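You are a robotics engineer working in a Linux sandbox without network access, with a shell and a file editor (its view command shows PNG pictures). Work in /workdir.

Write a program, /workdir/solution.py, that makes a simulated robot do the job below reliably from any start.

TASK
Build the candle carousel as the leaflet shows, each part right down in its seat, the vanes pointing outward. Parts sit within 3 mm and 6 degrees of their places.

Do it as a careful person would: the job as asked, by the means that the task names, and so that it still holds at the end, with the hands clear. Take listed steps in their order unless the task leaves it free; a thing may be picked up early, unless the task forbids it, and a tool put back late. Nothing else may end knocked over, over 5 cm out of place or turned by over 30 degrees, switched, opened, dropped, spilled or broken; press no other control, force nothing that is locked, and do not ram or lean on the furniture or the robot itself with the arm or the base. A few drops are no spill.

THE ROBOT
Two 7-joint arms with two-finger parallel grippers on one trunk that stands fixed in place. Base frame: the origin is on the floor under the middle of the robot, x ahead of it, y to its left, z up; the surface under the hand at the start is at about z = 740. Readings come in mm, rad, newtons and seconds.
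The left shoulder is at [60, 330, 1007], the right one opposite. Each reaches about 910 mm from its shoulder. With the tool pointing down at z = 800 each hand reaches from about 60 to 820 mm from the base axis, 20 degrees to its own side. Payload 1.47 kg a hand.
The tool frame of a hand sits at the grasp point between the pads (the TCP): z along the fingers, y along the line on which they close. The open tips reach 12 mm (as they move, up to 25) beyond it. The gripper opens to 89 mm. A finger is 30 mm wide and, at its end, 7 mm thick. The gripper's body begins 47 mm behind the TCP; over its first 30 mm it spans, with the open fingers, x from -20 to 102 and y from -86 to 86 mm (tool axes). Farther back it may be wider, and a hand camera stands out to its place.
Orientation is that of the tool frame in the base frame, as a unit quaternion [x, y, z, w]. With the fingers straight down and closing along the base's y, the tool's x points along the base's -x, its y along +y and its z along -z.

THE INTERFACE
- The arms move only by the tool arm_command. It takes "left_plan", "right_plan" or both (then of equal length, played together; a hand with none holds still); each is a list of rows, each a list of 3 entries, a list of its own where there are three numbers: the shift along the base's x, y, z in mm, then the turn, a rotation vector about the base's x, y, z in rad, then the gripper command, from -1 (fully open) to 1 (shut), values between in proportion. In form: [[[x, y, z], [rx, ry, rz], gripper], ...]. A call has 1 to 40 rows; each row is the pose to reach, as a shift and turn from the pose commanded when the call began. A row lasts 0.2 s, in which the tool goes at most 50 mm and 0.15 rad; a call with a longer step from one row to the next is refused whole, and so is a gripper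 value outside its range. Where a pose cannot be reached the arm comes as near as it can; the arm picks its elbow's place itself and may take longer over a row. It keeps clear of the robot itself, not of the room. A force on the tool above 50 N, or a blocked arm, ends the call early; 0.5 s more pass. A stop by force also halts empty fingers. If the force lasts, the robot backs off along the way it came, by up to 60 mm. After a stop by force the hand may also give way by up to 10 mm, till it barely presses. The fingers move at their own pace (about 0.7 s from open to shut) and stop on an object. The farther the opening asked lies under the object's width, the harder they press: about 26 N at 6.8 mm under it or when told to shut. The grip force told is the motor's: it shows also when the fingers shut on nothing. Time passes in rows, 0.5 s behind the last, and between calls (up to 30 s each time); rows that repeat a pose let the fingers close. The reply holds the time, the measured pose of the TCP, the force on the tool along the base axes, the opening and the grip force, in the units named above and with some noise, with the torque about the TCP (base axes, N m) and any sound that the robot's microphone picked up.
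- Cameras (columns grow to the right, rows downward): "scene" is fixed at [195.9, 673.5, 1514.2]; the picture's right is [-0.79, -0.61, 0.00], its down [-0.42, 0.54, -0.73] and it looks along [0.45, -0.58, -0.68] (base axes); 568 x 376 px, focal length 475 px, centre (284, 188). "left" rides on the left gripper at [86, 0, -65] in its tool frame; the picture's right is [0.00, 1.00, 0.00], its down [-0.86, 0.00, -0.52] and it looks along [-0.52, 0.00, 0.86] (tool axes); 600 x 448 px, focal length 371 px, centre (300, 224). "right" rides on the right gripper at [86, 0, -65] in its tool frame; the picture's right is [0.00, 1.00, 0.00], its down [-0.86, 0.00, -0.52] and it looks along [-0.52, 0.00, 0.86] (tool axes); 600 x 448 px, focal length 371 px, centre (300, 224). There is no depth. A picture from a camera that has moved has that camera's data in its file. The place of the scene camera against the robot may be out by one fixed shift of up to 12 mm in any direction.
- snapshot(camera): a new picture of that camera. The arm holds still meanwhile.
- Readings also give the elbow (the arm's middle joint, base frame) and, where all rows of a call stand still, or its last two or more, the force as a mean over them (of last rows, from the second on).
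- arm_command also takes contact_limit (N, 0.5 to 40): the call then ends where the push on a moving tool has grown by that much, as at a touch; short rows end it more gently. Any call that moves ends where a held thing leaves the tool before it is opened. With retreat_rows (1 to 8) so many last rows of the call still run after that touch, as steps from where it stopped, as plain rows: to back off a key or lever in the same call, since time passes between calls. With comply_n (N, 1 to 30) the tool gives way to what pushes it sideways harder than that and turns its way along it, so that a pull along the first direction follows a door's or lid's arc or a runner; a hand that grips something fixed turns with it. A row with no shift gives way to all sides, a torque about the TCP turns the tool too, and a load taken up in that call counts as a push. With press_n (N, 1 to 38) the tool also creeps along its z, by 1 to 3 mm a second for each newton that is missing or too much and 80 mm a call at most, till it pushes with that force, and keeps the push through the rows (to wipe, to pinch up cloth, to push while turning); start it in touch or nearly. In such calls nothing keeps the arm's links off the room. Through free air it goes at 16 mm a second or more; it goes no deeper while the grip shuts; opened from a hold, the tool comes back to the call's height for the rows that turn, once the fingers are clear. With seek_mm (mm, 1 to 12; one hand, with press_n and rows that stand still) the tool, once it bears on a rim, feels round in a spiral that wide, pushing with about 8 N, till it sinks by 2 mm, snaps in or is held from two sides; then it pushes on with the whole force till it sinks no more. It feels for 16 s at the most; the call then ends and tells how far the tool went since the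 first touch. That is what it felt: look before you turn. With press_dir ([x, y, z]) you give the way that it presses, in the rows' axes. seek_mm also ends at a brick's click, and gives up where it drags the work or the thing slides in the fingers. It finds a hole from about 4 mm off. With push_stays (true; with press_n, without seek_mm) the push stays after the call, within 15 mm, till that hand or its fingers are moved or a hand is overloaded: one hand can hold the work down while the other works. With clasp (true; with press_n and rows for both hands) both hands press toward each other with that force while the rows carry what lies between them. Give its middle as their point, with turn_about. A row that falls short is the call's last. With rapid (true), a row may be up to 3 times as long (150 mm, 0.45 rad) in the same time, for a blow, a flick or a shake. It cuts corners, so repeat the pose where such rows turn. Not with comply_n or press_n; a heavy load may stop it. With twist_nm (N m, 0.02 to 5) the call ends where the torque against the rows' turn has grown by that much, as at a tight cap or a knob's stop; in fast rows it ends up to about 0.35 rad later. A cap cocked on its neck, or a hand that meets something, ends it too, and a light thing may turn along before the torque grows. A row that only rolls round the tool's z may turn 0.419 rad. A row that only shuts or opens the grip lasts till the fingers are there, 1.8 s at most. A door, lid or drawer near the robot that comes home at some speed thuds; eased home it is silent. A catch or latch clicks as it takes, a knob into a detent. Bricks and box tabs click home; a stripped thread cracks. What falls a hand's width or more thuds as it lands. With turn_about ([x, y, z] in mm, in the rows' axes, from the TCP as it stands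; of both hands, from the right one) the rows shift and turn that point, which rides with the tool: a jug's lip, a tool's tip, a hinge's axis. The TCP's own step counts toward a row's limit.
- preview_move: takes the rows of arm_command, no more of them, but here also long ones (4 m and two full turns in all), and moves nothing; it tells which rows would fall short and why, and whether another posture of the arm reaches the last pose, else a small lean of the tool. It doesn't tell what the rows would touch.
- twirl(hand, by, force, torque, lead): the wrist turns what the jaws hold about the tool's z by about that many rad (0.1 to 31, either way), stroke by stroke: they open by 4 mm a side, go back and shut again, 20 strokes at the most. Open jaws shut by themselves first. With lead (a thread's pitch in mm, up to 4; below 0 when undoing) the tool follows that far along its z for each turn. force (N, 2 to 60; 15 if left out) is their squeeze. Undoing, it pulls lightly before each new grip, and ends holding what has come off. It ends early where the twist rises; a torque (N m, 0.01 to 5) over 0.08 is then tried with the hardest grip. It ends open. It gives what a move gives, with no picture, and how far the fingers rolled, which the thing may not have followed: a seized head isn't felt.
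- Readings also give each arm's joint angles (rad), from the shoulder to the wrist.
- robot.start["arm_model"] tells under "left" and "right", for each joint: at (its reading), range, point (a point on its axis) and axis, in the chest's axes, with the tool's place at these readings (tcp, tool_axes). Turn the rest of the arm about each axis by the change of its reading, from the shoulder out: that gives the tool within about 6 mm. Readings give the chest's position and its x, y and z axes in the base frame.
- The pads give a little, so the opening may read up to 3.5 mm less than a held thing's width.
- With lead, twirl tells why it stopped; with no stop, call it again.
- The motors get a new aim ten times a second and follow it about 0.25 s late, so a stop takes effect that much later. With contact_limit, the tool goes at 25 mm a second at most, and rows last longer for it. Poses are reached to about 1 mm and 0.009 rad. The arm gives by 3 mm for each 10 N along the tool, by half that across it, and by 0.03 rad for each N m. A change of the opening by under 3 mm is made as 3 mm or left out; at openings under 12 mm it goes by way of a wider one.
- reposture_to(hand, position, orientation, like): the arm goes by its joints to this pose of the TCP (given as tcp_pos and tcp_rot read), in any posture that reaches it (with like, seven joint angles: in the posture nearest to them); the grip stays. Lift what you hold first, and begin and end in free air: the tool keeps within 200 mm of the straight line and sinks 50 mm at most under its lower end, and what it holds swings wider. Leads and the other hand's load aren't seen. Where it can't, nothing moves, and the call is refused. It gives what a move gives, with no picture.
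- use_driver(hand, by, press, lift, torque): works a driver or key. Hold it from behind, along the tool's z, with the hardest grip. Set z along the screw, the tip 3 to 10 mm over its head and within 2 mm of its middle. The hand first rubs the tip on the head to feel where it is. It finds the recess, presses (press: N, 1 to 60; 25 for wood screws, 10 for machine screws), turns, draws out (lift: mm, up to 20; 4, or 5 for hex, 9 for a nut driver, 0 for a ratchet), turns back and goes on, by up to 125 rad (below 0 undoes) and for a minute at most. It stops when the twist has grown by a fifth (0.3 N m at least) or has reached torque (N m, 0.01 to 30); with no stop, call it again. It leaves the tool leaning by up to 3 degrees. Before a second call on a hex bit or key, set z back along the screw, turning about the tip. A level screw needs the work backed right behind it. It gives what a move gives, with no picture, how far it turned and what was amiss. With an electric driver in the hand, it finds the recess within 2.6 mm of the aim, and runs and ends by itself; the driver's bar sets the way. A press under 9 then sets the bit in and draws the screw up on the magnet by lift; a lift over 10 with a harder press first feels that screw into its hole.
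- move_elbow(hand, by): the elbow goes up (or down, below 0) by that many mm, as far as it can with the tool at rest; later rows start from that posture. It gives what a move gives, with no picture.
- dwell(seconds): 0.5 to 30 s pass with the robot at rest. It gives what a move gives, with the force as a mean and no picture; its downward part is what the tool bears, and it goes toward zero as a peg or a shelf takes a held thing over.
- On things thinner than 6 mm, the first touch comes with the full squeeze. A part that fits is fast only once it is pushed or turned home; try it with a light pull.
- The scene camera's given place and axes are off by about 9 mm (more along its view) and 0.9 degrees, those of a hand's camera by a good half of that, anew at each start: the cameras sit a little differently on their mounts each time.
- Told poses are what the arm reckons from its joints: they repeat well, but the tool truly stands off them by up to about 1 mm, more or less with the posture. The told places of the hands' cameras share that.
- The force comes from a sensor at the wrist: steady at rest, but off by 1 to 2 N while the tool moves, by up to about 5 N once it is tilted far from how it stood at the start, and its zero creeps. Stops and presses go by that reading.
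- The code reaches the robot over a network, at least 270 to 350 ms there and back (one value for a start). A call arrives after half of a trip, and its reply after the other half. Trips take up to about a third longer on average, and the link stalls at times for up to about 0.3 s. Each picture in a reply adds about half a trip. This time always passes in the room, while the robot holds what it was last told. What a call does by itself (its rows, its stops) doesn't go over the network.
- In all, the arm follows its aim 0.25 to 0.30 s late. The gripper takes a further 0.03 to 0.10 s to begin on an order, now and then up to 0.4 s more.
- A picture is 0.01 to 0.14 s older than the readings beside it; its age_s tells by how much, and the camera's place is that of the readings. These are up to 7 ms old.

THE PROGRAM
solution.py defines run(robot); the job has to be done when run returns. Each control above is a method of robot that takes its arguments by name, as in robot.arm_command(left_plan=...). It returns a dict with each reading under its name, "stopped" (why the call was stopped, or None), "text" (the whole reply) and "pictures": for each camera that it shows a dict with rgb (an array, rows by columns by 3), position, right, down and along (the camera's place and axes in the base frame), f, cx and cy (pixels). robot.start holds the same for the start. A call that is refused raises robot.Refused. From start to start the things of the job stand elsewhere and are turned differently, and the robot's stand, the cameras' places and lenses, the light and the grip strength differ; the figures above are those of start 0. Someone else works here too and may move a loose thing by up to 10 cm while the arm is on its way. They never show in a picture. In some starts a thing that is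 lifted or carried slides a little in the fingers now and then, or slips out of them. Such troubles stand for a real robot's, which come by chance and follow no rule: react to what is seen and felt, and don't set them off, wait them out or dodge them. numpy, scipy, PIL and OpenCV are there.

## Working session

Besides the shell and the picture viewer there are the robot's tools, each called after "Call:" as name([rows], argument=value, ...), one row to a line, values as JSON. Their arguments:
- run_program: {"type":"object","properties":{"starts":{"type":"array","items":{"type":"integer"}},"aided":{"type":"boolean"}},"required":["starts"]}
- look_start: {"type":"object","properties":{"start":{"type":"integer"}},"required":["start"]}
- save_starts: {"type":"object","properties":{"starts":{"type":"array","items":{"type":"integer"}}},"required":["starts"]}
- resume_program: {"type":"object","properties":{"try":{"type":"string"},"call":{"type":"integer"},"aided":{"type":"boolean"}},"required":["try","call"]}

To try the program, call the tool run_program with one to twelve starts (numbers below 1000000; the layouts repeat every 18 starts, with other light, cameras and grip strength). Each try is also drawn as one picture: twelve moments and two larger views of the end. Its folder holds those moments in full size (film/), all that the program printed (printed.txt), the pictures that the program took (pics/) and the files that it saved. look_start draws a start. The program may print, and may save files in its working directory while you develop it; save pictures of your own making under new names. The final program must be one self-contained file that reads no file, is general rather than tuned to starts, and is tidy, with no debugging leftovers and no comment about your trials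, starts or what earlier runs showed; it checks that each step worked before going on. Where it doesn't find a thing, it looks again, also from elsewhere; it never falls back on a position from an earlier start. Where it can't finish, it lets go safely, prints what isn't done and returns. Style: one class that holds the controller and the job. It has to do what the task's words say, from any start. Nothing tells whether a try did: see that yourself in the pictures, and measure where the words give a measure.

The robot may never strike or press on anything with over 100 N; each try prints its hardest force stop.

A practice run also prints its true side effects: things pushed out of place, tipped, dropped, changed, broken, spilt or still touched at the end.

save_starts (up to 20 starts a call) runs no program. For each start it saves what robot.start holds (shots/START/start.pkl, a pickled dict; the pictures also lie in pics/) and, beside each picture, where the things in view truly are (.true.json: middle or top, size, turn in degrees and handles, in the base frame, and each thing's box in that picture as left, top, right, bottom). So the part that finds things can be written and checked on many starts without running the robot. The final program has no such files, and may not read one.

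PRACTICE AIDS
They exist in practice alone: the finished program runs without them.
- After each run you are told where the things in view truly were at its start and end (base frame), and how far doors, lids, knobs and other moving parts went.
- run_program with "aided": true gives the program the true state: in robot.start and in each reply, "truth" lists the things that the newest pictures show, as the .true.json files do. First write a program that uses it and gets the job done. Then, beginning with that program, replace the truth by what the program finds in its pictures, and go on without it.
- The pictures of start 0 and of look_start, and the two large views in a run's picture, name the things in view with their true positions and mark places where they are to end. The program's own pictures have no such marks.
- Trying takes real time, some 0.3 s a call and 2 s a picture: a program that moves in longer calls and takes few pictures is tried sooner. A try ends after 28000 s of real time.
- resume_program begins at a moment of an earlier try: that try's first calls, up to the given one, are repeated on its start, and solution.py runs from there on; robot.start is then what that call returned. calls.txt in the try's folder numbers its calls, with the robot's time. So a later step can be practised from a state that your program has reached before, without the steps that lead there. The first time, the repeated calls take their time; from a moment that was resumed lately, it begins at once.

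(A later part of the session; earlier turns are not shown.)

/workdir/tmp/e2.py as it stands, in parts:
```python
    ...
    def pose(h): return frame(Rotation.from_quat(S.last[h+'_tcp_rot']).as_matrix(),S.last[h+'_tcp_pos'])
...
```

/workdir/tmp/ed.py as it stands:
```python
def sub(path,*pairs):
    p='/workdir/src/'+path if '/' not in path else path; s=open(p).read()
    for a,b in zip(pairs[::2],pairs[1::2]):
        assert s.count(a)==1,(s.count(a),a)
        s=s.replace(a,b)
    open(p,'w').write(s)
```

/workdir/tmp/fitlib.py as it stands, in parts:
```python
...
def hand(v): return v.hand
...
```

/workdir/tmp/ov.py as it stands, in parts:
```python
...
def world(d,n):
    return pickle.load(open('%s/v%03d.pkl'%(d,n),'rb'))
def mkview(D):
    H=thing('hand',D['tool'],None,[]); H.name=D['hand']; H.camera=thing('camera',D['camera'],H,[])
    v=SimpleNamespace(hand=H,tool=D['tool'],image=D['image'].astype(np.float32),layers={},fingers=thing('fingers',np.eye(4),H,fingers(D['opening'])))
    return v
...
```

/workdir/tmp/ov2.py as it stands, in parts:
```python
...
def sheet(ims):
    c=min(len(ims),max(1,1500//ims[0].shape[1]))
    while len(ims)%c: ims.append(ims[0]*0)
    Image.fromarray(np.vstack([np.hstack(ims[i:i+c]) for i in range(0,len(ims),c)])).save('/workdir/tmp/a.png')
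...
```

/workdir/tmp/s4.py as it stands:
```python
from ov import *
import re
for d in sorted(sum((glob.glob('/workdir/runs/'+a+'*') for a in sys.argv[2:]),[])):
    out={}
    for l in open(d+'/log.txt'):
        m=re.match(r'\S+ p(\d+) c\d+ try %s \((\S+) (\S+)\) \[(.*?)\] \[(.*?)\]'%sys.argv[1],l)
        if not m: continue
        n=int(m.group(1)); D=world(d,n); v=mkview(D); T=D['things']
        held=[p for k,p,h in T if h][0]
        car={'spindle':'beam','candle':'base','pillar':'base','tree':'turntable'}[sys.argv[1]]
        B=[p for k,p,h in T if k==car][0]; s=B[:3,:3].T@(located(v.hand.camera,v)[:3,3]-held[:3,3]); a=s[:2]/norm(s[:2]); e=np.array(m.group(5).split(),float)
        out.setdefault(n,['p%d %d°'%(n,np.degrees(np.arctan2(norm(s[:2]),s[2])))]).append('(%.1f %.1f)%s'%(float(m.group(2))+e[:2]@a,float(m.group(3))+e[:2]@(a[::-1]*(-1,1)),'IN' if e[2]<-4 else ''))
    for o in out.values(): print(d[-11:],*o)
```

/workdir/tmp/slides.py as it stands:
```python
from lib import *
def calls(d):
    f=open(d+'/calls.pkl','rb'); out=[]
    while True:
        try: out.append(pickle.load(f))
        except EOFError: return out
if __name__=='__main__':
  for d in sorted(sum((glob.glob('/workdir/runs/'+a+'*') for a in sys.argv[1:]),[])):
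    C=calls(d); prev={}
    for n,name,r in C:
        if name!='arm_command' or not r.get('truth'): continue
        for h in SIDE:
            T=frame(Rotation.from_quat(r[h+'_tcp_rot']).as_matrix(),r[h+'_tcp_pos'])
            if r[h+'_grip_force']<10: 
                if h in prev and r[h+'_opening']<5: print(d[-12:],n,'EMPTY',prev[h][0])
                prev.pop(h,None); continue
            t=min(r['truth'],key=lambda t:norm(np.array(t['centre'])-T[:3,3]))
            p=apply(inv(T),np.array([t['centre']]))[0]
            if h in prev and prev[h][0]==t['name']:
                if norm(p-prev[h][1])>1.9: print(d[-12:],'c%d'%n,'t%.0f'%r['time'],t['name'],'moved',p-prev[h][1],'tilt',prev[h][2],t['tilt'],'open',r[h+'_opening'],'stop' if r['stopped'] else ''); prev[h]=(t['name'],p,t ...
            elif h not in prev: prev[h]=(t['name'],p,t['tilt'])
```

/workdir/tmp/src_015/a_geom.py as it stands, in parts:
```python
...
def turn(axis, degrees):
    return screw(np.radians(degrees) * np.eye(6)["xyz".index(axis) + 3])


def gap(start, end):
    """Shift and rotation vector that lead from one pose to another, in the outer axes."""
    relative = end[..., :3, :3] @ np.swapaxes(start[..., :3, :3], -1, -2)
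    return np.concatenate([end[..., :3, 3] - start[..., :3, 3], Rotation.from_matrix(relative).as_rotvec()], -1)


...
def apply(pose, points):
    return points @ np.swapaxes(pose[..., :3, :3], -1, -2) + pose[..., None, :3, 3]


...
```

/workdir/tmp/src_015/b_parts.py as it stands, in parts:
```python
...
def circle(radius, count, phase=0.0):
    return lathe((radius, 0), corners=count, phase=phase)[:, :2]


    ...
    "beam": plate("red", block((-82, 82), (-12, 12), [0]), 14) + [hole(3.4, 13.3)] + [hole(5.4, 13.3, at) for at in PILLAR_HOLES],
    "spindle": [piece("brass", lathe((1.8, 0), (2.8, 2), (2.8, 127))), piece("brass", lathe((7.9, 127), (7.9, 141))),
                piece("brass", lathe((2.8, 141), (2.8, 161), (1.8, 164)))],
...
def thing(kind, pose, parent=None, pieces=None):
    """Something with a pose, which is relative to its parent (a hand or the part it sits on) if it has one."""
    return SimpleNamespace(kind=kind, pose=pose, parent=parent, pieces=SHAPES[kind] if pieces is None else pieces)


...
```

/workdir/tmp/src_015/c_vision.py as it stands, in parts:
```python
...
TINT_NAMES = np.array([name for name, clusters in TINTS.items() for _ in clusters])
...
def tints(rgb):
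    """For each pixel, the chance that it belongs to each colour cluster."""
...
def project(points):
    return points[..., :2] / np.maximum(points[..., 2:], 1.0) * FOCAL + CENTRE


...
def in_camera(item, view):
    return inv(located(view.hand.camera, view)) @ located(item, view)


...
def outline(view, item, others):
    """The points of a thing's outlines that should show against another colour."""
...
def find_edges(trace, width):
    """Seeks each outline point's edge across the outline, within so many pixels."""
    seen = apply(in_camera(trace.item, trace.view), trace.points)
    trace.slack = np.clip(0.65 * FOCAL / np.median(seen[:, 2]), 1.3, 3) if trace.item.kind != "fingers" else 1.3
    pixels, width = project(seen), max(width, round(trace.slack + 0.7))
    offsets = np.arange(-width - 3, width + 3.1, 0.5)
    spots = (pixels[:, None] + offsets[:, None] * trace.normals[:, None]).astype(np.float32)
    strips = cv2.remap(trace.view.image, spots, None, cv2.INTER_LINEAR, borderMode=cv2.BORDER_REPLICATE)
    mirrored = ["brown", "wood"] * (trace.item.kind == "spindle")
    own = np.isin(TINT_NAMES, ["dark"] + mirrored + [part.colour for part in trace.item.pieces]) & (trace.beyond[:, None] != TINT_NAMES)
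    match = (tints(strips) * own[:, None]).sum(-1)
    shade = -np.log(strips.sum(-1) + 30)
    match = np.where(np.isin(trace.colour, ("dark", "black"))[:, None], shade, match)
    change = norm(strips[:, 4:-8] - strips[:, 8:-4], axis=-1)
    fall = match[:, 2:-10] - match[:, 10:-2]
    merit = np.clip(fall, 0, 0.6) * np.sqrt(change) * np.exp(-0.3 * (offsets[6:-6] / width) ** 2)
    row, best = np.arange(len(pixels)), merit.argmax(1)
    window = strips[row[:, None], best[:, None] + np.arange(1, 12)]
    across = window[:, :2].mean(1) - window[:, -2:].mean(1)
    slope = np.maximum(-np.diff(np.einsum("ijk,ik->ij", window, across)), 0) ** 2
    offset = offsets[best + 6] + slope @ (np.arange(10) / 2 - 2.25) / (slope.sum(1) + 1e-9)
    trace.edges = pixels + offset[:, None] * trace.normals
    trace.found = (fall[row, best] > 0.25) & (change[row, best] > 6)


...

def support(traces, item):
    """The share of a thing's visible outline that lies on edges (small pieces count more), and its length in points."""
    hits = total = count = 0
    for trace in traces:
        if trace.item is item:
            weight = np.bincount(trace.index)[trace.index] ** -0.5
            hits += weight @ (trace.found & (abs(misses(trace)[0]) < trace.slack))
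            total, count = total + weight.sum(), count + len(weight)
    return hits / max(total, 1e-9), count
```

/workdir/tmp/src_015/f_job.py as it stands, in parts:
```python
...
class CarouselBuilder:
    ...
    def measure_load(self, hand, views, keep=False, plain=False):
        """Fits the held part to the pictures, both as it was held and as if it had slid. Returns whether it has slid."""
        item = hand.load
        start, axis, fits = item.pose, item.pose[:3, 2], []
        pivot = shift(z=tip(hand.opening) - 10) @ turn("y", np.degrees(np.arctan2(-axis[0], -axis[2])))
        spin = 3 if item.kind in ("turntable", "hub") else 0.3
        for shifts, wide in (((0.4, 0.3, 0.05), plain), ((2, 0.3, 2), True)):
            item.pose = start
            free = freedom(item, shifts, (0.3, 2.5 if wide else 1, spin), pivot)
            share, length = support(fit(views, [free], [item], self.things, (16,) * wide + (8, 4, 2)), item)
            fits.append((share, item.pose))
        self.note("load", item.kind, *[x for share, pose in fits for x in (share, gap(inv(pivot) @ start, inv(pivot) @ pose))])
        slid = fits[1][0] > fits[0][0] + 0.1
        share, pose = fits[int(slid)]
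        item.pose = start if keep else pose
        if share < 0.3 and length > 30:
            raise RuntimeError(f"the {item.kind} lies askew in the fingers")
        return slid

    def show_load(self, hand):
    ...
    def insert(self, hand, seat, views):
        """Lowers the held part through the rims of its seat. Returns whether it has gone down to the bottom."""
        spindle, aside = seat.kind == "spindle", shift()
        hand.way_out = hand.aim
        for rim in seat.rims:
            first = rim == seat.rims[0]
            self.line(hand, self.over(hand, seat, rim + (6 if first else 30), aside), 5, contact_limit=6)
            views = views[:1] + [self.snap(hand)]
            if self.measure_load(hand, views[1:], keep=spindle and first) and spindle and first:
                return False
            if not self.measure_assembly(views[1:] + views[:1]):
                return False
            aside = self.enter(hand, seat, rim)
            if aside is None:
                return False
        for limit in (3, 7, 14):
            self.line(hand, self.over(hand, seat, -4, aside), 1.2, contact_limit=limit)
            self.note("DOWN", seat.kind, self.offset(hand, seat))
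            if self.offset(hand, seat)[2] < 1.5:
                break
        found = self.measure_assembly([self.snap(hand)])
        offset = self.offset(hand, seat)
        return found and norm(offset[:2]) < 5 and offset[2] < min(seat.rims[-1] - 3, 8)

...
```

View /workdir/start0/pics/000_scene.png

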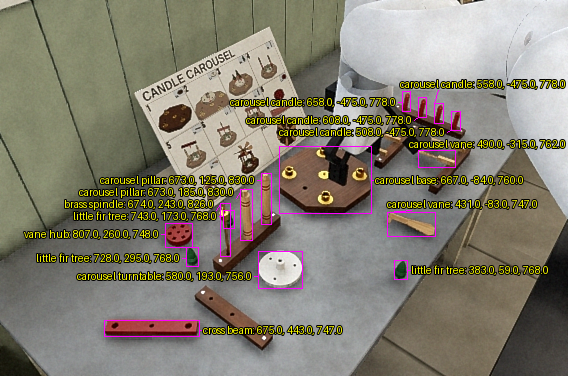

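```bash
cd /workdir; cat tmp/ov.py | head -30; cat tmp/s1.py; cat > tmp/s6.py <<'E'
from ov2 import *
ims=[]
for d,n in (('015_start57',88),('015_start70',78),('015_start6',78),('015_start61',0),('015_start54',0)):
    d='/workdir/runs/'+d
    if not n:
        import re
        n=int([re.match(r'\S+ p(\d+)',l).group(1) for l in open(d+'/log.txt') if 'load spindle' in l][0])
    D=world(d,n); v=mkview(D); T=[thing(k,p) for k,p,h in D['things']]; it=[t for t in T if t.kind=='spindle'][0]
    c=project(in_camera(it,v)[:3,3]).astype(int); S=8
    im=cv2.resize(np.clip(v.image*1.4,0,255).astype(np.uint8),None,fx=S,fy=S,interpolation=cv2.INTER_CUBIC)
    tr=outline(v,it,T); find_edges(tr,16)
    for p,e,f in zip(project(apply(in_camera(it,v),tr.points)),tr.edges,tr.found):
        cv2.circle(im,tuple(int(x) for x in (p+0.5)*S),2,(0,255,255),-1)
        if f: cv2.circle(im,tuple(int(x) for x in (e+0.5)*S),2,(255,0,0),-1)
    ims.append(im[(c[1]-20)*S:(c[1]+70)*S,(c[0]-18)*S:(c[0]+18)*S])
    print(d,n,gap(np.eye(4),inv(v.tool)@it.pose))
sheet(ims)
E
cd tmp; OMP_NUM_THREADS=1 python s6.py
```

```text
"""python ov.py RUN n1 n2 ... [crop x0,y0,x1,y1] : overlays the world model (as it was at the NEXT picture) on pictures"""
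from lib import *
import os
def world(d,n):
    return pickle.load(open('%s/v%03d.pkl'%(d,n),'rb'))
def mkview(D):
    H=thing('hand',D['tool'],None,[]); H.name=D['hand']; H.camera=thing('camera',D['camera'],H,[])
    v=SimpleNamespace(hand=H,tool=D['tool'],image=D['image'].astype(np.float32),layers={},fingers=thing('fingers',np.eye(4),H,fingers(D['opening'])))
    return v
def draw(v,things,S=2,crop=None,lines=True):
    im=cv2.resize(np.clip((v.image/255)**0.75*255,0,255).astype(np.uint8),None,fx=S,fy=S,interpolation=cv2.INTER_CUBIC)
    for t in (things+[v.fingers]) if lines else []:
        tr=outline(v,t,things)
        for p in project(apply(in_camera(t,v),tr.points)):
            cv2.circle(im,tuple(int(round(x)) for x in (p+0.5)*S-0.5),1 if S>2 else 0,(0,255,255),-1)
    if crop: im=im[crop[1]*S:crop[3]*S,crop[0]*S:crop[2]*S]
    return im
if __name__=='__main__':
    d=glob.glob('/workdir/runs/'+sys.argv[1]+'*')[0]; crop=None; ims=[]; S=1; lines=True; ns=[]
    for a in sys.argv[2:]:
        if ',' in a: crop=list(map(int,a.split(',')))
        elif a[0]=='x': S=int(a[1:])
        elif a=='raw': lines=False
        else: ns.append(int(a))
    for n in ns:
        D=world(d,n); v=mkview(D)
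        im=draw(v,[thing(k,p) for k,p,h in D['things']],S,crop,lines).copy(); cv2.putText(im,str(n),(3,15),0,0.5,(255,255,0),1); ims.append(im)
    c=min(len(ims),max(1,1500//ims[0].shape[1]))
    while len(ims)%c: ims.append(ims[0]*0)
    Image.fromarray(np.vstack([np.hstack(ims[i:i+c]) for i in range(0,len(ims),c)])).save('/workdir/tmp/a.png')
"""replays the spindle's refit and in-hand measurement"""
from ov import *
import re
from slides import calls
class Job(CarouselBuilder):
    def __init__(s): s.hands=[]
    def note(s,*w): print('     ',*[(np.r_[x[:3],np.degrees(x[3:])] if isinstance(x,np.ndarray) and x.shape==(6,) else round(x,2) if isinstance(x,float) else x) for x in w])
for d in sorted(sum((glob.glob('/workdir/runs/'+a) for a in sys.argv[1:]),[])):
    log=open(d+'/log.txt').read(); m=re.search(r'p(\d+) c\d+ PLAN spindle',log)
    if not m: continue
    n=int(m.group(1)); print(d[-12:],n); J=Job(); D=world(d,n+1); J.things=[thing(k,p) for k,p,h in D['things']]; it=[t for t in J.things if t.kind=='spindle'][0]
    V=[]
    for k,w in ((1,(14,7,3,2)),(2,(7,3,2)),(3,(7,3,2))):
        D=world(d,n+k)
        if k>1 and norm(D['tool'][:3,3]-V[-1].tool[:3,3])>70: break
        V.append(mkview(D))
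        try: J.refit(it,V,w)
        except RuntimeError as e: print(e); J.things.append(it)
    D=world(d,n+4)
    if not any(h for k,p,h in D['things']): continue
    v=mkview(D); H=v.hand; H.opening=D['opening']; H.load=it; it.pose=inv(V[-1].tool)@it.pose; it.parent=H
    for k in (4,5,6):
        D=world(d,n+k); v.tool=H.pose=D['tool']; v.image=D['image'].astype(np.float32)
        J.measure_load(H,[v],keep=k>4)
        t=[t for t in D['truth'] if 'spindle' in t['name']]
        if t: print('   off',np.array(t[0]['centre'])-centre(it),'tilt',t[0]['tilt'],np.degrees(np.arccos(located(it)[2,2])).round(1))
/workdir/runs/015_start57 88 [-21.98  -0.02 151.08  -3.13  -0.    -0.24]
/workdir/runs/015_start70 78 [-42.85  -0.15 148.58  -3.11   0.    -0.46]
/workdir/runs/015_start6 78 [ -1.    -0.09 151.07   3.03   0.82   0.01]
/workdir/runs/015_start61 78 [-22.94  -0.37 152.24  -3.13   0.    -0.25]
/workdir/runs/015_start54 87 [-65.04   0.34 141.61  -2.98   0.4   -0.68]
```

View /workdir/tmp/a.png

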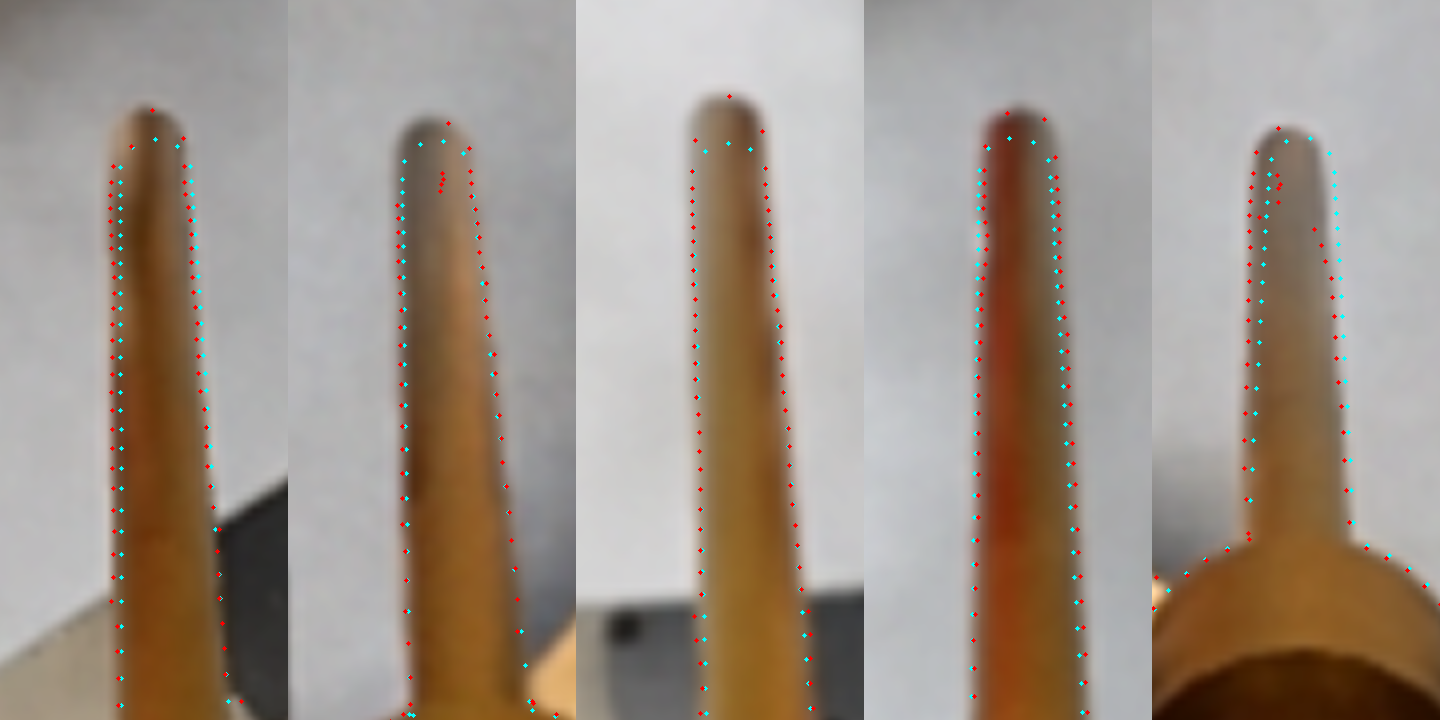

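```bash
cd /workdir/tmp; cat lib.py | head -20; cat > e1.py <<'E'
from ed import sub
sub('c_vision.py','''    mirrored = ["brown", "wood"] * (trace.item.kind == "spindle")
    own = np.isin(TINT_NAMES, ["dark"] + mirrored + [part.colour for part in trace.item.pieces]) & (trace.beyond[:, None] != TINT_NAMES)
    match = (tints(strips) * own[:, None]).sum(-1)
''','''    mirroring = trace.item.kind == "spindle"
    own = np.isin(TINT_NAMES, ["dark"] + ["brown", "wood"] * mirroring + [part.colour for part in trace.item.pieces])
    match = (tints(strips) * (own & (trace.beyond[:, None] != TINT_NAMES))[:, None]).sum(-1)
    if mirroring:
        unlike = np.clip(norm(strips - strips[:, -3:].mean(1, keepdims=True), axis=-1) / 30 - 0.3, 0, 1)
        match = np.where(trace.beyond[:, None] == "", np.maximum(match, unlike), match)
''')
sub('b_parts.py','(1.8, 0), (2.8, 2), (2.8, 127)','(1.3, 0), (2.8, 3.5), (2.8, 127)')
E
python e1.py
cat > s7.py <<'E'
from ov2 import *
import re
class Job(CarouselBuilder):
    def __init__(s): s.hands=[]
    def note(s,*w): print('     ',*[(np.r_[x[:3],np.degrees(x[3:])] if isinstance(x,np.ndarray) and x.shape==(6,) else round(x,2) if isinstance(x,float) else x) for x in w])
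ims=[]
for d in sorted(glob.glob('/workdir/runs/015_*')):
    L=[l for l in open(d+'/log.txt') if 'load spindle' in l]
    if not L: continue
    n=int(re.match(r'\S+ p(\d+)',L[0]).group(1))
    D=world(d,n); v=mkview(D); T=[thing(k,p) for k,p,h in D['things']]; it=[t for t in T if t.kind=='spindle'][0]
    J=Job(); J.things=T; H=v.hand; H.opening=D['opening']; H.load=it; it.pose=inv(v.tool)@it.pose; it.parent=H
    print(d[-12:],n); J.measure_load(H,[v],plain=True)
    N=world(d,n+2); old=inv(N['tool'])@[p for k,p,h in N['things'] if h][0]
    print('   tip moved against the run, tool axes',it.pose[:3,3]-old[:3,3])
    c=project(in_camera(it,v)[:3,3]).astype(int); S=5
    im=cv2.resize(np.clip(v.image*1.4,0,255).astype(np.uint8),None,fx=S,fy=S,interpolation=cv2.INTER_CUBIC)
    tr=outline(v,it,T); find_edges(tr,2)
    for p,e,f in zip(project(apply(in_camera(it,v),tr.points)),tr.edges,tr.found):
        cv2.circle(im,tuple(int(x) for x in (p+0.5)*S),1,(0,255,255),-1)
        if f: cv2.circle(im,tuple(int(x) for x in (e+0.5)*S),1,(255,0,0),-1)
    ims.append(im[(c[1]-20)*S:(c[1]+70)*S,(c[0]-18)*S:(c[0]+18)*S])
sheet(ims)
E
OMP_NUM_THREADS=1 python s7.py; python s4.py spindle 015
```

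```text
import pickle,glob,numpy as np,cv2,sys,time
from PIL import Image
np.set_printoptions(precision=2,suppress=True,linewidth=200)
for f in sorted(glob.glob('/workdir/src/*.py')): exec(compile(open(f).read(),f,'exec'))
from sv import mont
KIND={'base':'base','turntable':'turntable','tree':'tree','pillar':'pillar','beam':'beam','spindle':'spindle','candle':'candle','hub':'hub','vane':'vane'}
def truth_things(lists):
    th={}
    for L in lists:
        for t in L or []: th[(t['name'],tuple(t['centre']))]=t
    out=[]
    for t in th.values():
        k=t['name'].split()[-1]; c=t['centre']
        if k=='vane':
            if c[2]>755: T=shift(*c)@turn('z',t['yaw'])@turn('y',4)@shift(-46.5,0,-2.5)
            else: T=shift(*c)@turn('z',t['yaw'])@turn('y',8)@turn('x',-35)@shift(-46.5,0,-2.5)
        else: T=shift(c[0],c[1],t['foot_top_z'][0])@turn('z',t['yaw'])
        out.append(thing(k,T))
    return out
MOUNT0=shift(86.3,0,-64.5)@turn('y',-31.13)@turn('z',90)
s/015_start4 78
      load spindle 0.87 [ 5.23  0.2  -0.1  -0.08  2.07  0.  ] 0.89 [ 5.17  0.2   0.22 -0.07  2.17  0.  ]
   tip moved against the run, tool axes [ 0.54  0.33 -0.02]
/015_start54 87
      load spindle 0.83 [ 0.73 -1.07  0.02  0.44  0.37 -0.  ] 0.84 [ 1.08 -1.09 -0.21  0.46  0.52 -0.  ]
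   tip moved against the run, tool axes [ 2.65 -0.21  1.38]
/015_start57 88
      load spindle 0.73 [-1.9  -0.45 -0.03  0.19 -0.92 -0.  ] 0.73 [-1.34 -0.48  0.83  0.2  -0.43 -0.  ]
   tip moved against the run, tool axes [0.29 0.28 0.05]
s/015_start6 78
      load spindle 0.87 [-1.83  0.03 -0.01 -0.02 -0.79 -0.  ] 0.88 [-0.24 -0.04  0.43  0.02  0.05 -0.  ]
   tip moved against the run, tool axes [-0.92  0.56 -0.02]
/015_start61 78
      load spindle 0.73 [-0.17  0.42  0.   -0.15 -0.11 -0.  ] 0.75 [ 1.84  0.39  0.99 -0.15  1.02 -0.  ]
   tip moved against the run, tool axes [0.1  0.09 0.02]
/015_start62 83
      load spindle 0.89 [-1.42  0.13  0.   -0.06 -0.72  0.  ] 0.94 [-1.84  0.12  0.88 -0.06 -0.57 -0.  ]
   tip moved against the run, tool axes [-0.16  0.18 -0.  ]
/015_start64 78
      load spindle 0.86 [ 0.6  -0.42  0.01  0.18  0.25 -0.  ] 0.88 [-2.69 -0.51  0.46  0.22 -1.04 -0.  ]
   tip moved against the run, tool axes [ 0.04 -0.03  0.01]
/015_start70 78
      load spindle 0.88 [-1.99 -0.08 -0.05  0.04 -0.95  0.  ] 0.88 [-1.58 -0.11  0.87  0.06 -0.58  0.  ]
   tip moved against the run, tool axes [ 0.77 -0.14  0.26]
/015_start4 p80 22° (0.1 0.6)IN
/015_start4 p81 22° (-0.4 -0.4)IN
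015_start54 p89 10° (1.5 0.7) (0.2 -0.2)IN
015_start54 p90 10° (0.3 0.3)IN
015_start57 p90 18° (0.7 0.1) (1.7 0.5) (-0.7 -0.9) (0.4 0.8) (0.5 -0.2) (1.6 1.1) (-2.5 -0.8)IN
015_start57 p91 18° (0.5 0.1) (1.4 -0.2) (-1.2 0.5)IN
/015_start6 p80 20° (0.3 0.3) (1.7 -0.8) (-0.8 0.3) (-1.4 0.7) (0.3 -1.6) (1.9 1.6) (-1.2 -1.5) (-2.5 1.6)IN
/015_start6 p81 20° (-0.0 0.1) (1.5 -0.2) (-0.9 0.3)IN
015_start61 p80 16° (0.9 -0.2) (-0.6 -0.4)IN
015_start61 p81 17° (1.4 0.3) (1.0 0.6) (-1.9 -0.3)IN
015_start62 p85 20° (-0.3 0.1)IN
015_start62 p86 20° (0.4 0.9) (0.8 -1.2) (-1.7 0.5)IN
015_start64 p80 15° (-0.2 0.2)IN
015_start64 p81 16° (-0.8 0.4)IN
015_start70 p80 12° (1.4 0.5) (1.4 0.2) (-0.6 -0.5) (0.5 1.0) (-0.8 -0.1) (3.3 -0.1) (-2.8 -1.4)IN
015_start70 p81 12° (0.1 0.2) (1.2 0.3) (-2.0 -0.6)IN
```

View /workdir/tmp/a.png

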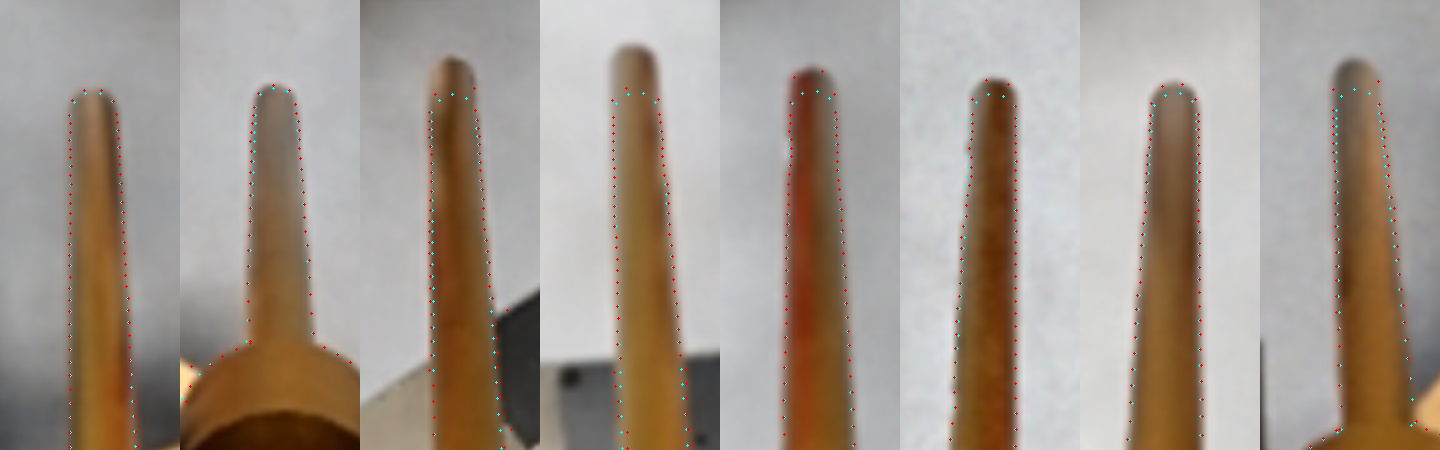

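```bash
cd /workdir/tmp; cat > e1.py <<'E'
from ed import sub
sub('c_vision.py','''def support(traces, item):''','''def align_tip(view, item, pivot):
    """Swings a held rod about the pivot's y till its tip lies where it shows against a plain ground."""
    end, root = project(apply(in_camera(item, view), np.array([(0, 0, 0), (0, 0, 30)])))
    along, steps = (end - root) / norm(end - root), np.arange(-26, 26, 0.5)
    spots = end + steps[:, None, None] * along + np.outer((-1.5, 0, 1.5, -12, 12), along[::-1] * (1, -1))
    strips = cv2.remap(view.image, spots.astype(np.float32), None, cv2.INTER_LINEAR, borderMode=cv2.BORDER_REPLICATE)
    unlike = norm(strips[:, :3, None] - strips[:, None, 3:], axis=-1).min(2).mean(1)
    near = np.cumsum(np.minimum(unlike, 24) - 12).argmax()
    fall = np.maximum(-np.gradient(unlike), 0) ** 2 * (abs(steps - steps[near] + 1) < 3)
    if abs(steps[near]) < 18:
        poses = [pivot @ turn("y", angle) @ inv(pivot) @ item.pose for angle in np.arange(-6, 6, 0.05)]
        reach = (project(apply(inv(view.hand.camera.pose) @ np.array(poses), item.pieces[0].points)) - end) @ along
        item.pose = poses[abs(reach.max(1) - fall @ steps / (fall.sum() + 1e-9)).argmin()]


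def support(traces, item):''')
sub('f_job.py','''        item.pose = start if keep else pose
''','''        item.pose = start if keep else pose
        if plain and item.kind == "spindle":
            align_tip(views[-1], item, pivot)
            self.note("tip", gap(pose, item.pose))
''','keep=spindle and first) and spindle and first:','keep=spindle) and spindle and first:')
E
python e1.py; OMP_NUM_THREADS=1 python s7.py | grep -v load
```

```text
s/015_start4 78
      tip [ 0.12  0.   -0.   -0.    0.05  0.  ]
   tip moved against the run, tool axes [ 0.65  0.33 -0.02]
/015_start54 87
      tip [ 0.22  0.    0.11 -0.    0.1   0.  ]
   tip moved against the run, tool axes [ 2.88 -0.21  1.5 ]
/015_start57 88
      tip [ 4.75  0.    0.75 -0.    2.   -0.  ]
   tip moved against the run, tool axes [5.04 0.28 0.8 ]
s/015_start6 78
      tip [ 6.06  0.   -0.01 -0.    2.55 -0.  ]
   tip moved against the run, tool axes [ 5.13  0.56 -0.02]
/015_start61 78
      tip [2.76 0.   0.44 0.   1.15 0.  ]
   tip moved against the run, tool axes [2.86 0.09 0.46]
/015_start62 83
      tip [ 1.9   0.    0.04  0.    0.8  -0.  ]
   tip moved against the run, tool axes [1.74 0.18 0.03]
/015_start64 78
      tip [1.05 0.   0.33 0.   0.45 0.  ]
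   tip moved against the run, tool axes [ 1.09 -0.03  0.34]
/015_start70 78
      tip [3.73 0.   1.2  0.   1.6  0.  ]
   tip moved against the run, tool axes [ 4.5  -0.14  1.46]
```

View /workdir/tmp/a.png

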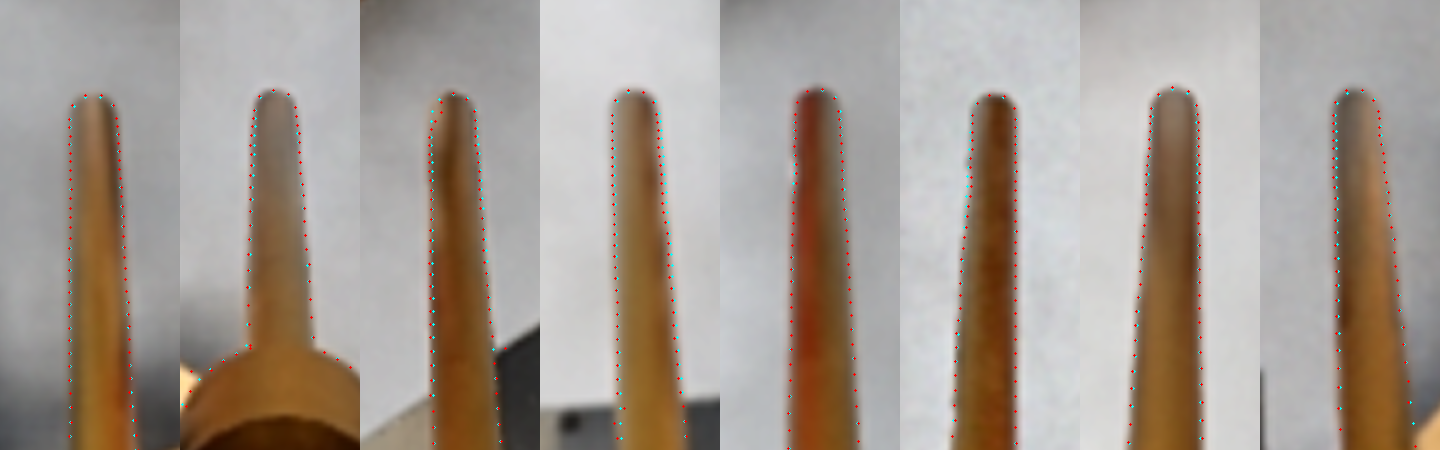

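```bash
cd /workdir; for s in 4 6 54 57 61 62 64 70; do echo $s: $(grep -E "PLAN candle|DRAG|RELAY" runs/015_start$s/log.txt | cut -d' ' -f4- | sed 's/PLAN candle//' | tr '\n' ';'); done; python tmp/s4.py candle 015 2>/dev/null | awk 'NF>5'; cd tmp; python s4.py candle 015 | awk 'NF>5'; grep -n -A28 "pitch 5[05]" ../runs/015_start70/log.txt | cut -c1-200 | grep -v TRUTH | head -40; cat p1.py
```

```text
4: right 1.50 pitch -8; right 16.10 pitch 50; right 1.50 pitch -8; right 1.40 pitch -8;RELAY vane right 4.70 [391.09 255.52 751.5 ];RELAY vane right 6.20 [388.58 254.94 751.49];
6: right 3.90 pitch 0; right 1.50 pitch -8; right 1.30 pitch -8; right 1.60 pitch -8;RELAY vane right 8.00 [487.94 256.21 752.04];
54: DRAG left 3.04 [-44. 0.]; right 5.60 pitch 35; right 1.40 pitch -8; right 1.50 pitch -8; right 1.40 pitch -8;RELAY vane left 5.80 [388.47 -9.49 751.73];
57: right 3.00 pitch 0; right 5.90 pitch 0; right 1.50 pitch -8; right 1.40 pitch -8;RELAY vane right 7.00 [487.92 213.37 752.36];RELAY vane right 5.40 [521.68 226.28 752.09];
61: right 2.40 pitch -16; right 3.90 pitch 25; right 1.50 pitch -8; right 1.40 pitch -8;
62: right 2.40 pitch -8; right 16.40 pitch 50; right 1.50 pitch -8; right 1.30 pitch -8;
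64: right 4.80 pitch 0;DRAG left 3.12 [-38.11 -22. ]; right 18.50 pitch 50; right 1.50 pitch -8; right 1.40 pitch -8;RELAY vane right 7.40 [501.54 192.56 751.48];
70: DRAG left 3.08 [-42.5 -11.39]; right 8.90 pitch 55; right 9.90 pitch 55; right 11.40 pitch 55; right 12.00 pitch 55; right 9.90 pitch -45; right 13.40 pitch 55; right 14.20 pitch 55;
015_start57 p115 37° (-0.3 -0.4) (0.6 0.0)IN
015_start64 p99 2° (0.2 0.4) (1.3 0.1) (-0.7 -0.4) (-0.4 1.1) (0.1 -0.6) (2.1 0.1) (-1.7 -0.8) (-2.7 1.8)IN
015_start70 p91 7° (-0.2 -0.1) (0.9 0.0) (-1.3 -0.2) (0.5 1.2) (-0.1 -1.1) (1.7 1.1) (-2.7 -0.4) (-0.9 1.1) (1.5 -1.1) (3.2 0.0) (-3.3 0.0) (0.1 2.6) (-0.7 -1.8)
015_start70 p94 2° (-0.2 0.1) (1.2 -0.7) (-1.2 0.0) (-0.2 1.5) (-0.2 -1.0) (2.0 0.7) (-2.1 -0.6) (-1.7 1.5) (1.3 -1.6) (3.7 0.2) (-3.0 -0.1) (-0.1 2.2) (-0.3 -2.2)
015_start70 p97 2° (-0.0 -0.6) (0.5 0.4) (-0.6 -0.5) (-0.3 1.4) (0.4 -1.4) (1.3 0.7) (-1.4 -0.9) (-2.4 1.3) (2.0 -1.7) (3.4 0.8) (-3.0 -0.1) (-0.1 2.0) (-0.3 -2.6)
015_start70 p121 2° (-0.2 0.2) (1.4 -0.1) (-1.8 0.1) (0.5 0.8) (-0.6 -1.1) (1.6 0.9) (-1.6 -0.8) (-2.0 1.7) (1.6 -1.9) (2.9 -0.0) (-3.0 0.3) (0.4 2.3) (-0.3 -2.6)
015_start70 p124 2° (-0.3 0.2) (0.7 -0.4) (-0.6 0.0) (-1.1 1.5) (0.5 -0.9) (1.9 -0.1) (-2.0 -0.4) (-2.2 0.6) (1.9 -0.8) (2.8 -0.7) (-3.0 0.0) (0.5 1.7) (-0.6 -1.8)
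015_start70 p127 2° (0.1 0.1) (0.6 -0.6) (-1.0 0.2) (0.3 1.4) (-0.5 -0.7) (1.7 0.0) (-1.3 -0.6) (-1.9 1.2) (1.6 -1.5) (2.8 0.2) (-2.8 -0.1) (0.2 1.6) (-0.8 -1.5)
015_start57 p115 37° (-0.3 -0.4) (0.6 0.0)IN
015_start64 p99 2° (0.2 0.4) (1.3 0.1) (-0.7 -0.4) (-0.4 1.1) (0.1 -0.6) (2.1 0.1) (-1.7 -0.8) (-2.7 1.8)IN
015_start70 p91 7° (-0.2 -0.1) (0.9 0.0) (-1.3 -0.2) (0.5 1.2) (-0.1 -1.1) (1.7 1.1) (-2.7 -0.4) (-0.9 1.1) (1.5 -1.1) (3.2 0.0) (-3.3 0.0) (0.1 2.6) (-0.7 -1.8)
015_start70 p94 2° (-0.2 0.1) (1.2 -0.7) (-1.2 0.0) (-0.2 1.5) (-0.2 -1.0) (2.0 0.7) (-2.1 -0.6) (-1.7 1.5) (1.3 -1.6) (3.7 0.2) (-3.0 -0.1) (-0.1 2.2) (-0.3 -2.2)
015_start70 p97 2° (-0.0 -0.6) (0.5 0.4) (-0.6 -0.5) (-0.3 1.4) (0.4 -1.4) (1.3 0.7) (-1.4 -0.9) (-2.4 1.3) (2.0 -1.7) (3.4 0.8) (-3.0 -0.1) (-0.1 2.0) (-0.3 -2.6)
015_start70 p121 2° (-0.2 0.2) (1.4 -0.1) (-1.8 0.1) (0.5 0.8) (-0.6 -1.1) (1.6 0.9) (-1.6 -0.8) (-2.0 1.7) (1.6 -1.9) (2.9 -0.0) (-3.0 0.3) (0.4 2.3) (-0.3 -2.6)
015_start70 p124 2° (-0.3 0.2) (0.7 -0.4) (-0.6 0.0) (-1.1 1.5) (0.5 -0.9) (1.9 -0.1) (-2.0 -0.4) (-2.2 0.6) (1.9 -0.8) (2.8 -0.7) (-3.0 0.0) (0.5 1.7) (-0.6 -1.8)
015_start70 p127 2° (0.1 0.1) (0.6 -0.6) (-1.0 0.2) (0.3 1.4) (-0.5 -0.7) (1.7 0.0) (-1.3 -0.6) (-1.9 1.2) (1.6 -1.5) (2.8 0.2) (-2.8 -0.1) (0.2 1.6) (-0.8 -1.5)
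150:525/937 p86 c246 PLAN candle right 8.90 pitch 55
151-536/945 p86 c247 reposture left 1.77 90.32 [ 0.56 -0.07 -0.38  0.   -0.23  0.03  0.26]
152-540/950 p87 c250 refit candle 0.89 37 [ 1.72 -0.44  0.    0.   -0.   -0.03] [ 0.05  0.   -0.01]
153-544/954 p88 c252 refit candle 0.95 39 [-1.31 -0.76 -0.    0.   -0.   -0.8 ] [ 0.01 -0.04 -0.03]
154-546/957 p89 c254 refit candle 0.82 40 [-0.31  0.11 -0.    0.   -0.   -0.41] [-0.09  0.05  0.06]
155-549/959 p89 c255 gripped candle 13.90 [ 0.45  0.14 -0.39 -0.33  0.07  0.52]
156-556/969 p90 c258 load candle 0.53 [ 0.26 -0.08 -0.    0.01  0.05 -0.  ] 0.53 [ 0.51 -0.06  0.18  0.    0.19 -0.  ]
157-556/970 p90 c258 assembly 0.72 263 [ 0.25  0.08 -0.35 -0.    0.   -0.22]
158-560/975 p91 c260 load candle 0.55 [ 0.16 -0.   -0.    0.01  0.05 -0.  ] 1.00 [ 7.57  0.1  -1.16 -0.08  7.42  0.  ]
159-560/975 p91 c260 assembly 0.73 635 [-0.15 -0.03 -0.59 -0.   -0.    0.18]
160-564/984 p91 c262 try candle (0 0) [-0.29 -0.39  0.27] [0.23 0.14 1.02]
161-569/995 p91 c265 try candle (1 0) [-0.15  0.4   0.08] [ 0.09 -0.04  0.39]
162-574/1007 p91 c268 try candle (-1 0) [-0.35  0.45 -1.02] [ 0.32  0.18 -0.02]
163-579/1016 p91 c271 try candle (0 1) [-0.83  0.01 -0.52] [-0.5  -0.13  0.18]
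164-584/1027 p91 c274 try candle (0 -1) [-0.29  0.13  0.46] [0.13 0.09 0.  ]
165-590/1037 p91 c277 try candle (2 0.50) [ 0.12 -0.31 -0.28] [ 0.31 -0.6   0.13]
166-595/1047 p91 c280 try candle (-2 -0.50) [0.27 1.05 0.12] [ 0.69 -0.1  -0.08]
167-600/1056 p91 c283 try candle (-1.60 1.30) [-0.61 -0.02 -0.32] [-0.67  0.27 -0.12]
168-605/1066 p91 c286 try candle (1.60 -1.30) [0.12 0.06 0.73] [ 0.14 -0.23  0.32]
169-610/1075 p91 c289 try candle (3.20 0) [-0.45  0.11 -0.4 ] [ 0.01 -0.02  0.53]
170-616/1086 p91 c292 try candle (-3.20 0) [-0.31 -0.33  0.04] [ 0.12 -0.04 -0.22]
171-621/1095 p91 c295 try candle (0.50 2.10) [-0.23 -0.28 -0.1 ] [ 0.35 -0.48  0.43]
172-627/1108 p91 c298 try candle (-0.50 -2.10) [ 0.14 -0.15  0.3 ] [ 0.18 -0.32 -0.05]
173-628/1112 p91 c299 AGAIN candle
175-632/1122 p92 c302 load candle 0.97 [ 0.95  0.01 -0.08 -0.    1.07  0.  ] 0.97 [ 0.99  0.02 -0.05 -0.01  1.12  0.  ]
177-635/1126 p93 c304 load candle 0.97 [ 0.21  0.02 -0.01 -0.01  0.16  0.  ] 0.97 [ 0.23  0.01 -0.2   0.    0.19  0.  ]
178-635/1126 p93 c304 assembly 0.61 319 [ 0.41 -0.28 -0.38 -0.    0.    0.18]
--
221:802/1476 p98 c398 PLAN candle right 9.90 pitch 55
223-808/1482 p99 c400 refit candle 0.42 38 [ 0.34  2.72  0.   -0.   -0.   -0.09] [-0.01  0.12  0.06]
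225-812/1487 p100 c402 refit candle 0.47 40 [ 0.27 -0.35 -0.   -0.   -0.   -0.22] [0.1  0.12 0.01]
227-814/1491 p101 c404 refit candle 0.27 41 [-0.33  0.07 -0.   -0.   -0.   -1.02] [-0.36 -0.02 -0.05]
228-814/1491 p101 c404 TROUBLE the candle has been moved
232-832/1510 p104 c412 SEARCH {'candle': 1} leaflet [861.34 -57.68 740.     0.01  -0.    -2.68]
237-854/1533 p108 c422 reposture left 0.95 88.43 [-0.53 -0.08  0.46 -0.    0.46 -0.   -0.34]
240-863/1543 p110 c427 reposture left 0.97 125.78 [ 0.75 -0.12 -0.5  -0.01 -0.31  0.06  0.35]
247-888/1575 p116 c440 SEARCH {} candle [ 561.25 -377.03  746.75  -81.58   60.41   81.58]
248:888/1592 p116 c440 PLAN candle right 11.40 pitch 55
250-913/1613 p117 c442 refit candle 0.95 38 [ 0.26 -1.17  0.    0.   -0.   -0.01] [ 0.05 -0.02 -0.01]
252-917/1617 p118 c444 refit candle 0.98 41 [-0.02  0.49 -0.   -0.   -0.    0.09] [-0.    0.02  0.  ]
from p2 import *
def snap_rest(t):
    if t.kind=='vane':
        e=Rotation.from_matrix(t.pose[:3,:3]).as_euler('ZYX',degrees=True)
        r=min((r for r,_ in RESTS['vane']),key=lambda r:abs(np.degrees(np.arctan2(r[2,1],r[2,2]))-e[2]))
        t.pose=shift(*t.pose[:2,3],TABLE)@turn('z',e[0])@r
for d in [DIRS[int(a)] for a in sys.argv[1:]]:
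    J=world(d); out=[]; t0=time.time()
    J.table=np.array([[-1,0,290],[1,0,-1000],[0,1,-640],[0,-1,-640.]])
    for t in J.things: snap_rest(t)
    def carry(plan,put):
        item=plan.item
        if hasattr(plan,'target'): out.append('RELAY%s:%.0f'%(plan.target[:2,3].round(),plan.cost)); item.pose=plan.target; return
        out.append(f"{item.kind[:2]}-{plan.hand.name[0]}{pitch(plan.held):.0f}{'f' if item.kind=='vane' and plan.held[1,1]<0 else ''}:{plan.cost:.0f}")
        item.parent=J.carrier(plan.seat); item.pose=plan.seat.pose; plan.seat.part=item
    class Drag(Exception): pass
    def note(*w):
        if w[0]=='DRAG':
            out.append('DRAG%s:%.0f%s'%(w[1][0],w[2],w[3].round())); J.base.pose=shift(*w[3])@J.base.pose; J.drawn_in=True; raise Drag()
    J.carry_out=carry; J.note=note
    for _ in range(30):
        seat=next((s for s in J.seats if not s.part),None)
        if not seat: break
        if not J.loose(seat.kind): seat.part=thing('candle',shift()); out.append('none'); continue
        try: J.put_in(seat.kind)
        except Drag: pass
        except RuntimeError as e:
            out.append('FAIL'); item=J.loose(seat.kind)[0]; item.parent=J.carrier(seat); item.pose=seat.pose; seat.part=item
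    print(int(d[-2:])%18,J.base.pose[:2,3].round(),'%.0fs'%(time.time()-t0),*out,flush=True)
```

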